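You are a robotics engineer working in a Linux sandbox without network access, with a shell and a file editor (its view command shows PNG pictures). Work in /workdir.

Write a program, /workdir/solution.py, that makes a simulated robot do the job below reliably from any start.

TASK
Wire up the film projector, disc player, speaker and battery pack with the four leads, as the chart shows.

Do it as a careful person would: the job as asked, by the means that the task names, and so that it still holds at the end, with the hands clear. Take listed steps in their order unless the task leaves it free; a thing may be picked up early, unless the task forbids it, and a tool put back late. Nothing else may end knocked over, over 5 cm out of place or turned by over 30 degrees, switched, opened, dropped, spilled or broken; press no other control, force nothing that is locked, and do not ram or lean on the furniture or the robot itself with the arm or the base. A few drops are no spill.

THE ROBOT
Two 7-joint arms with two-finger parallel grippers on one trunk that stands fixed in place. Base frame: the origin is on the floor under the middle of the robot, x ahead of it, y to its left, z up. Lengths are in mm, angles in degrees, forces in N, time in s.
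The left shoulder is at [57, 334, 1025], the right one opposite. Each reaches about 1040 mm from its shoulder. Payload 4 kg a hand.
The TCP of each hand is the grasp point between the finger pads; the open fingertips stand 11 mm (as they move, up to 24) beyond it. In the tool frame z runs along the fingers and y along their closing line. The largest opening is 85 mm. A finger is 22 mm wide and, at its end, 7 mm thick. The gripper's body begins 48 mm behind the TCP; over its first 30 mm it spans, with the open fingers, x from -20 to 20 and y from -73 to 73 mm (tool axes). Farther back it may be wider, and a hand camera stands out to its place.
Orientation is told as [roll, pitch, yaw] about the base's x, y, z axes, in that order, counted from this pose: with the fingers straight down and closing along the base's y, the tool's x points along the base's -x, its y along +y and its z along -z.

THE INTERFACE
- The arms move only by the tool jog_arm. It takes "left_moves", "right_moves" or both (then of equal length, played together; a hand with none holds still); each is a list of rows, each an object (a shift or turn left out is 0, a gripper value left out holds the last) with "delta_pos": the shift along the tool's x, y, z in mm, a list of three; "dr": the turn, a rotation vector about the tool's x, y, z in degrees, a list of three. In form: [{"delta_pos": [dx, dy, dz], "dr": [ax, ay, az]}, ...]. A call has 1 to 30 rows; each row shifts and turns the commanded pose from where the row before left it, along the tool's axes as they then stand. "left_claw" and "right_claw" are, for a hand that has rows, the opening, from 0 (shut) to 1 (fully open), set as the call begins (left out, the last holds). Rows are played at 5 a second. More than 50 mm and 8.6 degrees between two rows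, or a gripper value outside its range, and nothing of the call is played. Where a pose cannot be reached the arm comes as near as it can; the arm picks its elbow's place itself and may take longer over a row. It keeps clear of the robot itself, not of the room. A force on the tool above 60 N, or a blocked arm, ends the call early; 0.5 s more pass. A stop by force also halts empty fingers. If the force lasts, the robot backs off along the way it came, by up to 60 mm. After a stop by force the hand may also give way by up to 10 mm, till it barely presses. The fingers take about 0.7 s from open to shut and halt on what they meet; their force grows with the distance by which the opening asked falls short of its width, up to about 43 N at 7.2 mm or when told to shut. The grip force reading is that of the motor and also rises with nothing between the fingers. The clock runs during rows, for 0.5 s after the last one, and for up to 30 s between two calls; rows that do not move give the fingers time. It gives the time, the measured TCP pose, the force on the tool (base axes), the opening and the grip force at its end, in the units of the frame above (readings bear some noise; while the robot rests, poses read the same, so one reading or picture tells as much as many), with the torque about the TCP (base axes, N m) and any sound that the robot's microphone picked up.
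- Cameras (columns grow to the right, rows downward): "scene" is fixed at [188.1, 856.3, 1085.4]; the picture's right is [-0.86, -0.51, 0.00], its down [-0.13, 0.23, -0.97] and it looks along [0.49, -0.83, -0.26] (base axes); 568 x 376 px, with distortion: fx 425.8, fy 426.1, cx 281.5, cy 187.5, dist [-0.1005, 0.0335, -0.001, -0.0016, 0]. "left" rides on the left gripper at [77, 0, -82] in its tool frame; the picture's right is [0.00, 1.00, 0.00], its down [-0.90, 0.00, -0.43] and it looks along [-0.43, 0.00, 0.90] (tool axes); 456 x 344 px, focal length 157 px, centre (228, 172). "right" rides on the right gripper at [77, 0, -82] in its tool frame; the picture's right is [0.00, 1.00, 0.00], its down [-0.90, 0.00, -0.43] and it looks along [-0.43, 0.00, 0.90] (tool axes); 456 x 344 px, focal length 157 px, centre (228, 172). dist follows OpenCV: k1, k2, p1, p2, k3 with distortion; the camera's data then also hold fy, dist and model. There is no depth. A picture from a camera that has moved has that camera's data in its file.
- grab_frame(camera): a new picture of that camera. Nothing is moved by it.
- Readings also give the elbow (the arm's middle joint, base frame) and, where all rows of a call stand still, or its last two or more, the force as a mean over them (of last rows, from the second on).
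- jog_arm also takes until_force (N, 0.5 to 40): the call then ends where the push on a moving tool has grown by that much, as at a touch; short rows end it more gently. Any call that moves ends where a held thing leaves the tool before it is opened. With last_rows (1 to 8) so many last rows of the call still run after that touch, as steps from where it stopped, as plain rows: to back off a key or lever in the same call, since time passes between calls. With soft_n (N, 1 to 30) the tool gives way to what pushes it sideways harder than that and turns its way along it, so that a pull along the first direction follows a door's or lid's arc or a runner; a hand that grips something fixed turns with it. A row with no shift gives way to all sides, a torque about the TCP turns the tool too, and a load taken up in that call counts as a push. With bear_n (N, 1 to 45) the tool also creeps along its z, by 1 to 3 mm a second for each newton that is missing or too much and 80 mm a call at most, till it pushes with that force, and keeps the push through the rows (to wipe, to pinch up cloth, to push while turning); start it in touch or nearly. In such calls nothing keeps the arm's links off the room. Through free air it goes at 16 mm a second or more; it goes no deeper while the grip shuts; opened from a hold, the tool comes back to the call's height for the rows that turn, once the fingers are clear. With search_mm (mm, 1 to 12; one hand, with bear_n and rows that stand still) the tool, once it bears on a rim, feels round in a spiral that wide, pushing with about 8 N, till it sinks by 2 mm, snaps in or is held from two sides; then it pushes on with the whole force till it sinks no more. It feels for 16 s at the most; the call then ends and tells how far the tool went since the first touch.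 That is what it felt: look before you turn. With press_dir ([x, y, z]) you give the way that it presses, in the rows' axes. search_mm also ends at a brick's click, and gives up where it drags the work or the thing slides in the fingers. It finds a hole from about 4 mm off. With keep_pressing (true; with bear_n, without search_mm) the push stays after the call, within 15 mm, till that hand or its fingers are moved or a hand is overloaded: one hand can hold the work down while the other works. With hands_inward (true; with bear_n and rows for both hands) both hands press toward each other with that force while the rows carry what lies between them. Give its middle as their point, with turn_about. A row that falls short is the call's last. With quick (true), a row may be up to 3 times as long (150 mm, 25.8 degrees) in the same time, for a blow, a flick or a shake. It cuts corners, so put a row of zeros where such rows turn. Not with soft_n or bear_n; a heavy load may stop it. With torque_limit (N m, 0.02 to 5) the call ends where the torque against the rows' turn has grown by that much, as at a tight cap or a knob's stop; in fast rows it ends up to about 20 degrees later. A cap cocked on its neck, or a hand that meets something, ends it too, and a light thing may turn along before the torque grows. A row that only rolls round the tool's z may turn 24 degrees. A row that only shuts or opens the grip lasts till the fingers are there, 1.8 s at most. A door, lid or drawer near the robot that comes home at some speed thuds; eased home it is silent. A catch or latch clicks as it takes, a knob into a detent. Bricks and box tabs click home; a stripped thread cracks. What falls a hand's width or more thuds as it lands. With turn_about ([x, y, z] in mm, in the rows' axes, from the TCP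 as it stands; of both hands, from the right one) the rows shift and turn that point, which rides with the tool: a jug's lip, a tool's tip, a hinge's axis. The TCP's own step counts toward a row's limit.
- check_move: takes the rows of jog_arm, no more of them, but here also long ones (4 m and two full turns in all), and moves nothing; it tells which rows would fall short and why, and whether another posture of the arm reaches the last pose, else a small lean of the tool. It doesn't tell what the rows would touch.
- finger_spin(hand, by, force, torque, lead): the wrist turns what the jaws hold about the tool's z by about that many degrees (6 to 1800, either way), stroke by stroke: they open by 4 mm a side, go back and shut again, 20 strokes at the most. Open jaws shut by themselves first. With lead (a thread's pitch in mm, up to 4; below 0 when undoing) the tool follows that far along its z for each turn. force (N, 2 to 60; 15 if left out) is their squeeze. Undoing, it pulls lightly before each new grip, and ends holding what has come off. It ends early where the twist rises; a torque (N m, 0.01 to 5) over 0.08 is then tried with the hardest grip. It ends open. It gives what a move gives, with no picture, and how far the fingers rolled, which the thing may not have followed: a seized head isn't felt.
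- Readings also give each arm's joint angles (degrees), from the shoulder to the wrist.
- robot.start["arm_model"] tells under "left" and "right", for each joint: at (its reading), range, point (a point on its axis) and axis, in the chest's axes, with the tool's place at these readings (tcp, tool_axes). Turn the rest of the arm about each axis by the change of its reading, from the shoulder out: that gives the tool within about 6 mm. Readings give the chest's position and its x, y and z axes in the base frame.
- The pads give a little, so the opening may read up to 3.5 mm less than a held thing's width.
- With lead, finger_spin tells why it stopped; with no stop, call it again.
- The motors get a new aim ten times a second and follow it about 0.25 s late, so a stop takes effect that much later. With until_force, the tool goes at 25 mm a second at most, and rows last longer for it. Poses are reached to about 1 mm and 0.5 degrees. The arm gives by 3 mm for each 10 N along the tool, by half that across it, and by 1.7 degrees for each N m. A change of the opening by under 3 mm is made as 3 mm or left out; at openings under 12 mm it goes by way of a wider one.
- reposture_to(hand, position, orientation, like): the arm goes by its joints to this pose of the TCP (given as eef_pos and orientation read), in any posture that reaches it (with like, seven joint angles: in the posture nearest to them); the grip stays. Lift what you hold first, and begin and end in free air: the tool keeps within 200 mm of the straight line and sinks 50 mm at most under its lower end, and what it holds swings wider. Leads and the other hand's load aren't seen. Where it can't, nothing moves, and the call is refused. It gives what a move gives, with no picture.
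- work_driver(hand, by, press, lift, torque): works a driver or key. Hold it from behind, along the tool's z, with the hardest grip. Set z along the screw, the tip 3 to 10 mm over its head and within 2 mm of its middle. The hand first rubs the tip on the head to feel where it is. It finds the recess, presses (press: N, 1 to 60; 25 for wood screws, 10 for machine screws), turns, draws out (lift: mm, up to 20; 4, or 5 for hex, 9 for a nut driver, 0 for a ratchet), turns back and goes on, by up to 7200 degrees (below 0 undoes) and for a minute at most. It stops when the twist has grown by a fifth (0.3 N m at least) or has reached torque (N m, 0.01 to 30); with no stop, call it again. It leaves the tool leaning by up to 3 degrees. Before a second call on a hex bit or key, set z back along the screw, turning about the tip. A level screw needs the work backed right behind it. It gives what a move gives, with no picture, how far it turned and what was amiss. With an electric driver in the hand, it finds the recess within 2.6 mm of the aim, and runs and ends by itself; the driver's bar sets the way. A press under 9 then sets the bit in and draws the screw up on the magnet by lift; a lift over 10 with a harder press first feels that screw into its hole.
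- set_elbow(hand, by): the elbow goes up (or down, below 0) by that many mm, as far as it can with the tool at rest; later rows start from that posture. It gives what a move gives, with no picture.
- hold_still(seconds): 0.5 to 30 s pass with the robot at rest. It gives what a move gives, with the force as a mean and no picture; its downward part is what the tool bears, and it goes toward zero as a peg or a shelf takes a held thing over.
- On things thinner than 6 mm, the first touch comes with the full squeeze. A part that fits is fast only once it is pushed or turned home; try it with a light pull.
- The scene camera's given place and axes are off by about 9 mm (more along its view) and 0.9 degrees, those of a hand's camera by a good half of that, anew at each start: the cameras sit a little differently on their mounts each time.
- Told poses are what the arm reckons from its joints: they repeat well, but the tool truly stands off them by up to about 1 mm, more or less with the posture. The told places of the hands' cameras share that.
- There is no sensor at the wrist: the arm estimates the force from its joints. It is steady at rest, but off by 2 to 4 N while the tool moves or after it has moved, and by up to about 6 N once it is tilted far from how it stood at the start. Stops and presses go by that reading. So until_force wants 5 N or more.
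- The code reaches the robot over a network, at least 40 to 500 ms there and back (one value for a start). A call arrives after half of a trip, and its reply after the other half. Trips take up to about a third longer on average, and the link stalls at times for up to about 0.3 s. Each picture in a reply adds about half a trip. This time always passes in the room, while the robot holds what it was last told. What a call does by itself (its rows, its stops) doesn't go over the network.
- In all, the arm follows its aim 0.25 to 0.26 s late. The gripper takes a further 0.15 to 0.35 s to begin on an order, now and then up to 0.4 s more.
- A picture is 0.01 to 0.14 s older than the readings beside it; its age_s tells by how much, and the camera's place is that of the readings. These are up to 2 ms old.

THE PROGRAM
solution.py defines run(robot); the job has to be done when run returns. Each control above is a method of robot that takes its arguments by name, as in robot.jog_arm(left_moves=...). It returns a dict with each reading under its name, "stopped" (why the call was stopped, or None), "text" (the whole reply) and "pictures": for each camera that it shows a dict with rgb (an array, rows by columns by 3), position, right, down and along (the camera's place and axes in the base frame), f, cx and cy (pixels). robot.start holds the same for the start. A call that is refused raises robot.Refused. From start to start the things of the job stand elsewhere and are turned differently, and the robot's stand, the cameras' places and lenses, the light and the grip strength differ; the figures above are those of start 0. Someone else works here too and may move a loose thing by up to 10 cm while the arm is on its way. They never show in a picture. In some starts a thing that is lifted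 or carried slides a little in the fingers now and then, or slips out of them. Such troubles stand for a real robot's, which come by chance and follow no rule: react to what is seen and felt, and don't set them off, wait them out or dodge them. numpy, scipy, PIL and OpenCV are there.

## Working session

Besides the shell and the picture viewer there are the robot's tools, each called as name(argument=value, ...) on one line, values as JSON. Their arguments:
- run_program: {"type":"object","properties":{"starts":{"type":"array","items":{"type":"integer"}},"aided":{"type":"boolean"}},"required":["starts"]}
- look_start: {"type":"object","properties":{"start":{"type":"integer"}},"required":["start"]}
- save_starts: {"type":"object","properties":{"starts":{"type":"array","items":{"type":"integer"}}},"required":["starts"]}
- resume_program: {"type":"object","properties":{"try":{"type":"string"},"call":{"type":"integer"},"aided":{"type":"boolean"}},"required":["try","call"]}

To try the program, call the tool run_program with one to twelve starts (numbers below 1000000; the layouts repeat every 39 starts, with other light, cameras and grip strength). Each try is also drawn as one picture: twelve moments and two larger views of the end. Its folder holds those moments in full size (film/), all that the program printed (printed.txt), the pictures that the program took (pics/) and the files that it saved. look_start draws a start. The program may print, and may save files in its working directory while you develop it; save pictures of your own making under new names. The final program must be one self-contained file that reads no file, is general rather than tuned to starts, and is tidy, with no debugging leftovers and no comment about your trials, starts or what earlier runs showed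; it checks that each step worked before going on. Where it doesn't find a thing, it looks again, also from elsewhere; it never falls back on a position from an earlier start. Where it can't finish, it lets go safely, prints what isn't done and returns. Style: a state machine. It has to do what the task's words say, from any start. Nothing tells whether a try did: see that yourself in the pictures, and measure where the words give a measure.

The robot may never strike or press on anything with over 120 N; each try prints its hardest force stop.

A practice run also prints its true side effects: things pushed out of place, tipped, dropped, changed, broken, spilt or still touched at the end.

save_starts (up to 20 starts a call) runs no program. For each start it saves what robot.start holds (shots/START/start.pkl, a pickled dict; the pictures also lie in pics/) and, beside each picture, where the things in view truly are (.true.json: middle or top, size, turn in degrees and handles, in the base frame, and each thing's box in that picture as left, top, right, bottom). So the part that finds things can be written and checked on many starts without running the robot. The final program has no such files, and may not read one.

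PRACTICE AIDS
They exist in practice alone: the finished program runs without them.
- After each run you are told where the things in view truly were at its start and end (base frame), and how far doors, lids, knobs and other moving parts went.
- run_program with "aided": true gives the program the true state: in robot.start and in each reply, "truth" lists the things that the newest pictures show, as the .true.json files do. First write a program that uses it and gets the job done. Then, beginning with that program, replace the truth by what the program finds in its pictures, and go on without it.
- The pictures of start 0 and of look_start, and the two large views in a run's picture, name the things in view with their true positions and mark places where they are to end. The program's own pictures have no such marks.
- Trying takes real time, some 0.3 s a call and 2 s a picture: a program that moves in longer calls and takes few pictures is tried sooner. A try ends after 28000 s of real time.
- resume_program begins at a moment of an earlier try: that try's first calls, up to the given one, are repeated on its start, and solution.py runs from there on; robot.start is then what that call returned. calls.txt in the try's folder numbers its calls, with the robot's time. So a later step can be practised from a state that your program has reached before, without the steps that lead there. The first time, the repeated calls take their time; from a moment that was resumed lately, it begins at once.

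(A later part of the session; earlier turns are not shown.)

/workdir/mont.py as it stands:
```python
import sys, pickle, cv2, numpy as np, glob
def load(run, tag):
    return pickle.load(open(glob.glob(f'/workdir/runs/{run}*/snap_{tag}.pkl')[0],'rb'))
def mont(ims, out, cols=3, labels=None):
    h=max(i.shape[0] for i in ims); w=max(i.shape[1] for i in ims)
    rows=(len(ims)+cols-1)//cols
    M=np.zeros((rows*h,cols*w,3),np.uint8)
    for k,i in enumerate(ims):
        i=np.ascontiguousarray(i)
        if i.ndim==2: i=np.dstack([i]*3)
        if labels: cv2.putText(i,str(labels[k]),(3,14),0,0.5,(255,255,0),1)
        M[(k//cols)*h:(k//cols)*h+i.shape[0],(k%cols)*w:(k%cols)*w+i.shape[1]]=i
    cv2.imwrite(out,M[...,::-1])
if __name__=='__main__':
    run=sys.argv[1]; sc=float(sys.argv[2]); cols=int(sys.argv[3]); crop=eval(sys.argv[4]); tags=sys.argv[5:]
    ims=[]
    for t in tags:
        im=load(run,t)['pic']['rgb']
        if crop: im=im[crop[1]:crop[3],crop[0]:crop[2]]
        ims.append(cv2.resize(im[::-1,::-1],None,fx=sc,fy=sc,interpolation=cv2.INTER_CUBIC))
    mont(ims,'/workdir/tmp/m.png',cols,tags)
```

run_program(starts=[1,4,7,12,16,18,19,23,28,32,35,38], aided=true)

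```text
start 1: the program ran to its end; ended at 32 s after 26 calls; force stops 0; side effects: none; picture: runs/009_start1/film.png
truly, at the start (base frame, mm): white lead middle [489.0, 321.0, 742.0]; white plug middle [580.0, 393.0, 744.0], turned -89.0 degrees; white plug middle [584.0, 253.0, 745.0], turned -89.0 degrees; blue lead middle [413.0, -26.0, 731.0]; blue plug middle [499.0, 122.0, 746.0], turned -84.0 degrees; blue plug middle [531.0, -147.0, 746.0], turned -83.0 degrees; red lead middle [512.0, -87.0, 742.0]; red plug middle [592.0, -31.0, 746.0], turned -82.0 degrees; red plug middle [604.0, -120.0, 746.0], turned -82.0 degrees; green lead middle [534.0, -345.0, 742.0]; green plug middle [630.0, -306.0, 745.0], turned -97.0 degrees; green plug middle [618.0, -406.0, 745.0], turned -97.0 degrees; battery pack middle [744.0, 129.0, 788.0], turned -89.0 degrees; disc player middle [760.0, 320.0, 774.0], turned -90.0 degrees; film projector middle [771.0, -95.0, 788.0], turned -90.0 degrees
truly, at the end (base frame, mm): white lead middle [489.0, 321.0, 742.0]; white plug middle [580.0, 393.0, 744.0], turned -89.0 degrees; white plug middle [584.0, 253.0, 745.0], turned -89.0 degrees; blue lead middle [413.0, -26.0, 731.0]; blue plug middle [499.0, 122.0, 746.0], turned -84.0 degrees; blue plug middle [531.0, -147.0, 746.0], turned -83.0 degrees; red lead middle [512.0, -87.0, 742.0]; red plug middle [592.0, -31.0, 746.0], turned -82.0 degrees; red plug middle [604.0, -120.0, 746.0], turned -82.0 degrees; green lead middle [534.0, -345.0, 742.0]; green plug middle [630.0, -306.0, 745.0], turned -97.0 degrees; green plug middle [618.0, -406.0, 745.0], turned -97.0 degrees; speaker middle [760.0, -315.0, 825.0], turned -90.0 degrees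; disc player middle [760.0, 320.0, 774.0], turned -90.0 degrees

start 4: the program ran to its end; ended at 28 s after 26 calls; force stops 0; side effects: none; picture: runs/009_start4/film.png
truly, at the start (base frame, mm): white lead middle [604.0, 434.0, 742.0]; white plug middle [715.0, 469.0, 744.0], turned -110.0 degrees; white plug middle [668.0, 337.0, 745.0], turned -110.0 degrees; blue lead middle [505.0, 70.0, 741.0]; blue plug middle [601.0, 212.0, 746.0], turned -86.0 degrees; blue plug middle [619.0, -58.0, 746.0], turned -86.0 degrees; red lead middle [581.0, -163.0, 744.0]; red plug middle [659.0, -104.0, 746.0], turned -81.0 degrees; red plug middle [674.0, -193.0, 746.0], turned -81.0 degrees; green lead middle [577.0, -190.0, 742.0]; green plug middle [671.0, -145.0, 745.0], turned -92.0 degrees; green plug middle [663.0, -244.0, 745.0], turned -93.0 degrees
truly, at the end (base frame, mm): white lead middle [604.0, 434.0, 742.0]; white plug middle [715.0, 469.0, 744.0], turned -110.0 degrees; white plug middle [668.0, 337.0, 745.0], turned -110.0 degrees; blue lead middle [505.0, 70.0, 741.0]; blue plug middle [601.0, 212.0, 746.0], turned -86.0 degrees; blue plug middle [619.0, -58.0, 746.0], turned -86.0 degrees; red lead middle [581.0, -163.0, 744.0]; red plug middle [659.0, -104.0, 746.0], turned -81.0 degrees; red plug middle [674.0, -193.0, 746.0], turned -81.0 degrees; green lead middle [577.0, -190.0, 742.0]; green plug middle [671.0, -145.0, 745.0], turned -92.0 degrees; green plug middle [663.0, -244.0, 745.0], turned -93.0 degrees; speaker middle [810.0, -315.0, 825.0], turned -90.0 degrees; disc player middle [810.0, 320.0, 774.0], turned -90.0 degrees

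start 7: the program ran to its end; ended at 31 s after 26 calls; force stops 0; side effects: none; picture: runs/009_start7/film.png
truly, at the start (base frame, mm): white lead middle [532.0, 262.0, 743.0]; white plug middle [644.0, 293.0, 744.0], turned -112.0 degrees; white plug middle [592.0, 162.0, 745.0], turned -112.0 degrees; blue lead middle [519.0, 87.0, 742.0]; blue plug middle [629.0, 218.0, 746.0], turned -92.0 degrees; blue plug middle [619.0, -52.0, 746.0], turned -92.0 degrees; red lead middle [575.0, -174.0, 742.0]; red plug middle [658.0, -123.0, 746.0], turned -86.0 degrees; red plug middle [665.0, -213.0, 746.0], turned -86.0 degrees; green lead middle [489.0, -193.0, 743.0]; green plug middle [590.0, -170.0, 746.0], turned -105.0 degrees; green plug middle [561.0, -266.0, 745.0], turned -107.0 degrees; battery pack middle [810.0, 130.0, 788.0], turned -90.0 degrees
truly, at the end (base frame, mm): white lead middle [532.0, 262.0, 743.0]; white plug middle [644.0, 293.0, 744.0], turned -112.0 degrees; white plug middle [592.0, 162.0, 745.0], turned -112.0 degrees; blue lead middle [519.0, 87.0, 742.0]; blue plug middle [629.0, 218.0, 746.0], turned -92.0 degrees; blue plug middle [619.0, -52.0, 746.0], turned -92.0 degrees; red lead middle [575.0, -174.0, 742.0]; red plug middle [658.0, -123.0, 746.0], turned -86.0 degrees; red plug middle [665.0, -213.0, 746.0], turned -86.0 degrees; green lead middle [489.0, -193.0, 743.0]; green plug middle [590.0, -170.0, 746.0], turned -105.0 degrees; green plug middle [561.0, -266.0, 745.0], turned -107.0 degrees; speaker middle [810.0, -315.0, 825.0], turned -90.0 degrees; disc player middle [810.0, 320.0, 774.0], turned -90.0 degrees

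start 12: the program ran to its end; ended at 30 s after 26 calls; force stops 0; side effects: none; picture: runs/009_start12/film.png
truly, at the start (base frame, mm): white lead middle [411.0, 301.0, 739.0]; white plug middle [488.0, 388.0, 744.0], turned -79.0 degrees; white plug middle [515.0, 250.0, 745.0], turned -79.0 degrees; blue lead middle [444.0, 7.0, 739.0]; blue plug middle [564.0, 130.0, 746.0], turned -96.0 degrees; blue plug middle [534.0, -139.0, 747.0], turned -97.0 degrees; red lead middle [544.0, -162.0, 742.0]; red plug middle [637.0, -134.0, 746.0], turned -101.0 degrees; red plug middle [620.0, -223.0, 746.0], turned -101.0 degrees; green lead middle [489.0, -357.0, 742.0]; green plug middle [564.0, -286.0, 745.0], turned -76.0 degrees; green plug middle [589.0, -383.0, 745.0], turned -76.0 degrees; speaker middle [760.0, -315.0, 825.0], turned -90.0 degrees; film projector middle [771.0, -95.0, 788.0], turned -90.0 degrees; battery pack middle [760.0, 130.0, 788.0], turned -90.0 degrees
truly, at the end (base frame, mm): white lead middle [411.0, 301.0, 739.0]; white plug middle [488.0, 388.0, 744.0], turned -79.0 degrees; white plug middle [515.0, 250.0, 745.0], turned -79.0 degrees; blue lead middle [444.0, 7.0, 739.0]; blue plug middle [564.0, 130.0, 746.0], turned -96.0 degrees; blue plug middle [534.0, -139.0, 747.0], turned -97.0 degrees; red lead middle [544.0, -162.0, 742.0]; red plug middle [637.0, -134.0, 746.0], turned -101.0 degrees; red plug middle [620.0, -223.0, 746.0], turned -101.0 degrees; green lead middle [489.0, -357.0, 742.0]; green plug middle [564.0, -286.0, 745.0], turned -76.0 degrees; green plug middle [589.0, -383.0, 745.0], turned -76.0 degrees; speaker middle [760.0, -315.0, 825.0], turned -90.0 degrees; disc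 player middle [760.0, 320.0, 774.0], turned -90.0 degrees

start 16: the program ran to its end; ended at 31 s after 26 calls; force stops 0; side effects: none; picture: runs/009_start16/film.png
truly, at the start (base frame, mm): white lead middle [585.0, 305.0, 742.0]; white plug middle [681.0, 370.0, 744.0], turned -93.0 degrees; white plug middle [674.0, 230.0, 745.0], turned -93.0 degrees; blue lead middle [531.0, -28.0, 743.0]; blue plug middle [613.0, 122.0, 746.0], turned -81.0 degrees; blue plug middle [655.0, -145.0, 746.0], turned -81.0 degrees; red lead middle [573.0, -158.0, 742.0]; red plug middle [656.0, -108.0, 746.0], turned -87.0 degrees; red plug middle [662.0, -198.0, 746.0], turned -87.0 degrees; green lead middle [568.0, -397.0, 742.0]; green plug middle [654.0, -340.0, 745.0], turned -86.0 degrees; green plug middle [662.0, -440.0, 745.0], turned -86.0 degrees; battery pack middle [786.0, 28.0, 788.0], turned -86.0 degrees
truly, at the end (base frame, mm): white lead middle [585.0, 305.0, 742.0]; white plug middle [681.0, 370.0, 744.0], turned -93.0 degrees; white plug middle [674.0, 230.0, 745.0], turned -93.0 degrees; blue lead middle [531.0, -28.0, 743.0]; blue plug middle [613.0, 122.0, 746.0], turned -81.0 degrees; blue plug middle [655.0, -145.0, 746.0], turned -81.0 degrees; red lead middle [573.0, -158.0, 742.0]; red plug middle [656.0, -108.0, 746.0], turned -87.0 degrees; red plug middle [662.0, -198.0, 746.0], turned -87.0 degrees; green lead middle [568.0, -397.0, 742.0]; green plug middle [654.0, -340.0, 745.0], turned -86.0 degrees; green plug middle [662.0, -440.0, 745.0], turned -86.0 degrees; speaker middle [810.0, -415.0, 825.0], turned -90.0 degrees; red hoop middle [695.0, 787.0, 750.0], turned -90.0 degrees

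start 18: the program ran to its end; ended at 34 s after 26 calls; force stops 0; side effects: none; picture: runs/009_start18/film.png
truly, at the start (base frame, mm): white lead middle [495.0, 260.0, 742.0]; white plug middle [610.0, 273.0, 744.0], turned -121.0 degrees; white plug middle [539.0, 152.0, 745.0], turned -121.0 degrees; blue lead middle [530.0, 3.0, 742.0]; blue plug middle [659.0, 129.0, 746.0], turned -100.0 degrees; blue plug middle [611.0, -137.0, 746.0], turned -100.0 degrees; red lead middle [571.0, -265.0, 742.0]; red plug middle [652.0, -210.0, 746.0], turned -83.0 degrees; red plug middle [663.0, -299.0, 746.0], turned -83.0 degrees; green lead middle [544.0, -354.0, 744.0]; green plug middle [586.0, -259.0, 746.0], turned -53.0 degrees; green plug middle [650.0, -346.0, 745.0], turned -57.0 degrees; speaker middle [810.0, -415.0, 825.0], turned -90.0 degrees; battery pack middle [789.0, 31.0, 788.0], turned -90.0 degrees
truly, at the end (base frame, mm): white lead middle [495.0, 260.0, 742.0]; white plug middle [610.0, 273.0, 744.0], turned -121.0 degrees; white plug middle [539.0, 152.0, 745.0], turned -121.0 degrees; blue lead middle [530.0, 3.0, 742.0]; blue plug middle [659.0, 129.0, 746.0], turned -100.0 degrees; blue plug middle [611.0, -137.0, 746.0], turned -100.0 degrees; red lead middle [571.0, -265.0, 742.0]; red plug middle [652.0, -210.0, 746.0], turned -83.0 degrees; red plug middle [663.0, -299.0, 746.0], turned -83.0 degrees; green lead middle [544.0, -354.0, 744.0]; green plug middle [586.0, -259.0, 746.0], turned -53.0 degrees; green plug middle [650.0, -346.0, 745.0], turned -57.0 degrees; speaker middle [810.0, -415.0, 825.0], turned -90.0 degrees

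start 19: the program ran to its end; ended at 27 s after 26 calls; force stops 0; side effects: none; picture: runs/009_start19/film.png
truly, at the start (base frame, mm): white lead middle [532.0, 381.0, 742.0]; white plug middle [614.0, 463.0, 744.0], turned -82.0 degrees; white plug middle [634.0, 324.0, 745.0], turned -82.0 degrees; blue lead middle [424.0, 70.0, 733.0]; blue plug middle [546.0, 189.0, 746.0], turned -98.0 degrees; blue plug middle [507.0, -79.0, 746.0], turned -98.0 degrees; red lead middle [529.0, -187.0, 742.0]; red plug middle [605.0, -132.0, 746.0], turned -78.0 degrees; red plug middle [624.0, -220.0, 746.0], turned -78.0 degrees; green lead middle [435.0, -271.0, 742.0]; green plug middle [533.0, -237.0, 745.0], turned -99.0 degrees; green plug middle [516.0, -335.0, 745.0], turned -99.0 degrees; battery pack middle [760.0, 130.0, 788.0], turned -90.0 degrees; speaker middle [739.0, -313.0, 825.0], turned -90.0 degrees
truly, at the end (base frame, mm): white lead middle [532.0, 381.0, 742.0]; white plug middle [614.0, 463.0, 744.0], turned -82.0 degrees; white plug middle [634.0, 324.0, 745.0], turned -82.0 degrees; blue lead middle [424.0, 70.0, 733.0]; blue plug middle [546.0, 189.0, 746.0], turned -98.0 degrees; blue plug middle [507.0, -79.0, 746.0], turned -98.0 degrees; red lead middle [529.0, -187.0, 742.0]; red plug middle [605.0, -132.0, 746.0], turned -78.0 degrees; red plug middle [624.0, -220.0, 746.0], turned -78.0 degrees; green lead middle [435.0, -271.0, 742.0]; green plug middle [533.0, -237.0, 745.0], turned -99.0 degrees; green plug middle [516.0, -335.0, 745.0], turned -99.0 degrees; speaker middle [739.0, -313.0, 825.0], turned -90.0 degrees; disc player middle [760.0, 320.0, 774.0], turned -90.0 degrees

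start 23: the program ran to its end; ended at 25 s after 26 calls; force stops 0; side effects: none; picture: runs/009_start23/film.png
truly, at the start (base frame, mm): white lead middle [445.0, 230.0, 743.0]; white plug middle [535.0, 305.0, 744.0], turned -86.0 degrees; white plug middle [541.0, 163.0, 745.0], turned -89.0 degrees; blue lead middle [494.0, 58.0, 742.0]; blue plug middle [578.0, 207.0, 746.0], turned -82.0 degrees; blue plug middle [618.0, -60.0, 746.0], turned -83.0 degrees; red lead middle [473.0, -140.0, 742.0]; red plug middle [551.0, -87.0, 746.0], turned -85.0 degrees; red plug middle [566.0, -166.0, 746.0], turned -79.0 degrees; green lead middle [530.0, -344.0, 742.0]; green plug middle [588.0, -259.0, 745.0], turned -63.0 degrees; green plug middle [633.0, -348.0, 745.0], turned -63.0 degrees; speaker middle [760.0, -315.0, 825.0], turned -90.0 degrees; battery pack middle [760.0, 130.0, 788.0], turned -90.0 degrees; disc player middle [750.0, 321.0, 774.0], turned -90.0 degrees; film projector middle [771.0, -95.0, 788.0], turned -90.0 degrees
truly, at the end (base frame, mm): white lead middle [445.0, 230.0, 743.0]; white plug middle [535.0, 305.0, 744.0], turned -86.0 degrees; white plug middle [541.0, 163.0, 745.0], turned -89.0 degrees; blue lead middle [494.0, 58.0, 742.0]; blue plug middle [578.0, 207.0, 746.0], turned -82.0 degrees; blue plug middle [618.0, -60.0, 746.0], turned -83.0 degrees; red lead middle [473.0, -140.0, 742.0]; red plug middle [551.0, -87.0, 746.0], turned -85.0 degrees; red plug middle [566.0, -166.0, 746.0], turned -79.0 degrees; green lead middle [530.0, -344.0, 742.0]; green plug middle [588.0, -259.0, 745.0], turned -63.0 degrees; green plug middle [633.0, -348.0, 745.0], turned -63.0 degrees; speaker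 middle [760.0, -315.0, 825.0], turned -90.0 degrees; disc player middle [750.0, 321.0, 774.0], turned -90.0 degrees

start 28: the program ran to its end; ended at 29 s after 26 calls; force stops 0; side effects: none; picture: runs/009_start28/film.png
truly, at the start (base frame, mm): white lead middle [584.0, 481.0, 742.0]; white plug middle [691.0, 525.0, 744.0], turned -105.0 degrees; white plug middle [656.0, 389.0, 745.0], turned -105.0 degrees; blue lead middle [486.0, 144.0, 737.0]; blue plug middle [567.0, 294.0, 746.0], turned -81.0 degrees; blue plug middle [611.0, 28.0, 746.0], turned -81.0 degrees; red lead middle [580.0, -17.0, 742.0]; red plug middle [684.0, -5.0, 746.0], turned -122.0 degrees; red plug middle [637.0, -82.0, 746.0], turned -122.0 degrees; green lead middle [505.0, -233.0, 742.0]; green plug middle [564.0, -149.0, 745.0], turned -64.0 degrees; green plug middle [608.0, -238.0, 745.0], turned -63.0 degrees; speaker middle [810.0, -215.0, 825.0], turned -90.0 degrees
truly, at the end (base frame, mm): white lead middle [584.0, 481.0, 742.0]; white plug middle [691.0, 525.0, 744.0], turned -105.0 degrees; white plug middle [656.0, 389.0, 745.0], turned -105.0 degrees; blue lead middle [486.0, 144.0, 737.0]; blue plug middle [567.0, 294.0, 746.0], turned -81.0 degrees; blue plug middle [611.0, 28.0, 746.0], turned -81.0 degrees; red lead middle [580.0, -17.0, 742.0]; red plug middle [684.0, -5.0, 746.0], turned -122.0 degrees; red plug middle [637.0, -82.0, 746.0], turned -122.0 degrees; green lead middle [505.0, -233.0, 742.0]; green plug middle [564.0, -149.0, 745.0], turned -64.0 degrees; green plug middle [608.0, -238.0, 745.0], turned -63.0 degrees; disc player middle [810.0, 420.0, 774.0], turned -90.0 degrees

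start 32: the program ran to its end; ended at 28 s after 26 calls; force stops 0; side effects: none; picture: runs/009_start32/film.png
truly, at the start (base frame, mm): white lead middle [428.0, 345.0, 741.0]; white plug middle [511.0, 425.0, 744.0], turned -83.0 degrees; white plug middle [528.0, 286.0, 745.0], turned -83.0 degrees; blue lead middle [438.0, 109.0, 739.0]; blue plug middle [577.0, 209.0, 746.0], turned -106.0 degrees; blue plug middle [501.0, -50.0, 746.0], turned -106.0 degrees; red lead middle [495.0, -157.0, 742.0]; red plug middle [585.0, -121.0, 746.0], turned -95.0 degrees; red plug middle [576.0, -211.0, 746.0], turned -95.0 degrees; green lead middle [538.0, -391.0, 742.0]; green plug middle [617.0, -325.0, 745.0], turned -79.0 degrees; green plug middle [636.0, -423.0, 745.0], turned -79.0 degrees; speaker middle [760.0, -315.0, 825.0], turned -90.0 degrees; film projector middle [771.0, -95.0, 788.0], turned -90.0 degrees
truly, at the end (base frame, mm): white lead middle [428.0, 345.0, 741.0]; white plug middle [528.0, 286.0, 745.0], turned -83.0 degrees; blue lead middle [438.0, 109.0, 739.0]; blue plug middle [577.0, 209.0, 746.0], turned -106.0 degrees; blue plug middle [501.0, -50.0, 746.0], turned -106.0 degrees; red lead middle [495.0, -157.0, 742.0]; red plug middle [585.0, -121.0, 746.0], turned -95.0 degrees; red plug middle [576.0, -211.0, 746.0], turned -95.0 degrees; green lead middle [538.0, -391.0, 742.0]; green plug middle [617.0, -325.0, 745.0], turned -79.0 degrees; green plug middle [636.0, -423.0, 745.0], turned -79.0 degrees; speaker middle [760.0, -315.0, 825.0], turned -90.0 degrees; disc player middle [760.0, 320.0, 774.0], turned -90.0 degrees

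start 35: the program ran to its end; ended at 35 s after 26 calls; force stops 0; side effects: none; picture: runs/009_start35/film.png
truly, at the start (base frame, mm): white lead middle [481.0, 235.0, 742.0]; white plug middle [567.0, 313.0, 744.0], turned -85.0 degrees; white plug middle [580.0, 174.0, 745.0], turned -85.0 degrees; blue lead middle [458.0, 58.0, 743.0]; blue plug middle [502.0, 224.0, 747.0], turned -66.0 degrees; blue plug middle [608.0, -24.0, 746.0], turned -66.0 degrees; red lead middle [527.0, -159.0, 742.0]; red plug middle [616.0, -119.0, 746.0], turned -93.0 degrees; red plug middle [611.0, -208.0, 746.0], turned -93.0 degrees; green lead middle [519.0, -209.0, 744.0]; green plug middle [611.0, -161.0, 745.0], turned -89.0 degrees; green plug middle [608.0, -260.0, 745.0], turned -92.0 degrees; speaker middle [760.0, -315.0, 825.0], turned -90.0 degrees; film projector middle [771.0, -95.0, 788.0], turned -90.0 degrees; battery pack middle [760.0, 130.0, 788.0], turned -90.0 degrees
truly, at the end (base frame, mm): white lead middle [481.0, 235.0, 742.0]; white plug middle [567.0, 313.0, 744.0], turned -85.0 degrees; white plug middle [580.0, 174.0, 745.0], turned -85.0 degrees; blue lead middle [458.0, 58.0, 743.0]; blue plug middle [502.0, 224.0, 747.0], turned -66.0 degrees; blue plug middle [608.0, -24.0, 746.0], turned -66.0 degrees; red lead middle [527.0, -159.0, 742.0]; red plug middle [616.0, -119.0, 746.0], turned -93.0 degrees; red plug middle [611.0, -208.0, 746.0], turned -93.0 degrees; green lead middle [519.0, -209.0, 744.0]; green plug middle [611.0, -161.0, 745.0], turned -89.0 degrees; green plug middle [608.0, -260.0, 745.0], turned -92.0 degrees; speaker middle [760.0, -315.0, 825.0], turned -90.0 degrees; disc player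 middle [760.0, 320.0, 774.0], turned -90.0 degrees

start 38: the program ran to its end; ended at 41 s after 26 calls; force stops 0; side effects: none; picture: runs/009_start38/film.png
truly, at the start (base frame, mm): white lead middle [522.0, 287.0, 742.0]; white plug middle [621.0, 347.0, 744.0], turned -96.0 degrees; white plug middle [607.0, 207.0, 745.0], turned -96.0 degrees; blue lead middle [456.0, -14.0, 742.0]; blue plug middle [586.0, 97.0, 746.0], turned -102.0 degrees; blue plug middle [531.0, -168.0, 746.0], turned -102.0 degrees; red lead middle [513.0, -234.0, 742.0]; red plug middle [609.0, -215.0, 746.0], turned -107.0 degrees; red plug middle [583.0, -302.0, 746.0], turned -107.0 degrees; green lead middle [535.0, -509.0, 742.0]; green plug middle [595.0, -425.0, 745.0], turned -64.0 degrees; green plug middle [638.0, -515.0, 745.0], turned -64.0 degrees; speaker middle [753.0, -414.0, 825.0], turned -90.0 degrees; battery pack middle [760.0, 30.0, 788.0], turned -90.0 degrees; disc player middle [760.0, 220.0, 774.0], turned -90.0 degrees
truly, at the end (base frame, mm): white lead middle [522.0, 287.0, 742.0]; white plug middle [621.0, 347.0, 744.0], turned -96.0 degrees; white plug middle [607.0, 207.0, 745.0], turned -96.0 degrees; blue lead middle [456.0, -14.0, 742.0]; blue plug middle [586.0, 97.0, 746.0], turned -102.0 degrees; blue plug middle [531.0, -168.0, 746.0], turned -102.0 degrees; red lead middle [513.0, -234.0, 742.0]; red plug middle [609.0, -215.0, 746.0], turned -107.0 degrees; red plug middle [583.0, -302.0, 746.0], turned -107.0 degrees; green lead middle [535.0, -509.0, 742.0]; green plug middle [595.0, -425.0, 745.0], turned -64.0 degrees; green plug middle [638.0, -515.0, 745.0], turned -64.0 degrees; speaker middle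 [753.0, -414.0, 825.0], turned -90.0 degrees; red hoop middle [645.0, 787.0, 750.0], turned -90.0 degrees
RESYNC
```

```bash
cd /workdir; python3 -c "
from geo import *
ims=[];lab=[]
for s in (1,7,18,35):
    for t in ('firstL','firstR','overL','overR'):
        ims.append(load(f'009_start{s}/',t) if 0 else pickle.load(open(f'runs/009_start{s}/snap_{t}.pkl','rb'))['pic']['rgb'][::-1,::-1][40:]); lab.append(f'{s} {t}')
mont(ims,'tmp/m.png',4,lab)
"
```

```text
(no output)
```

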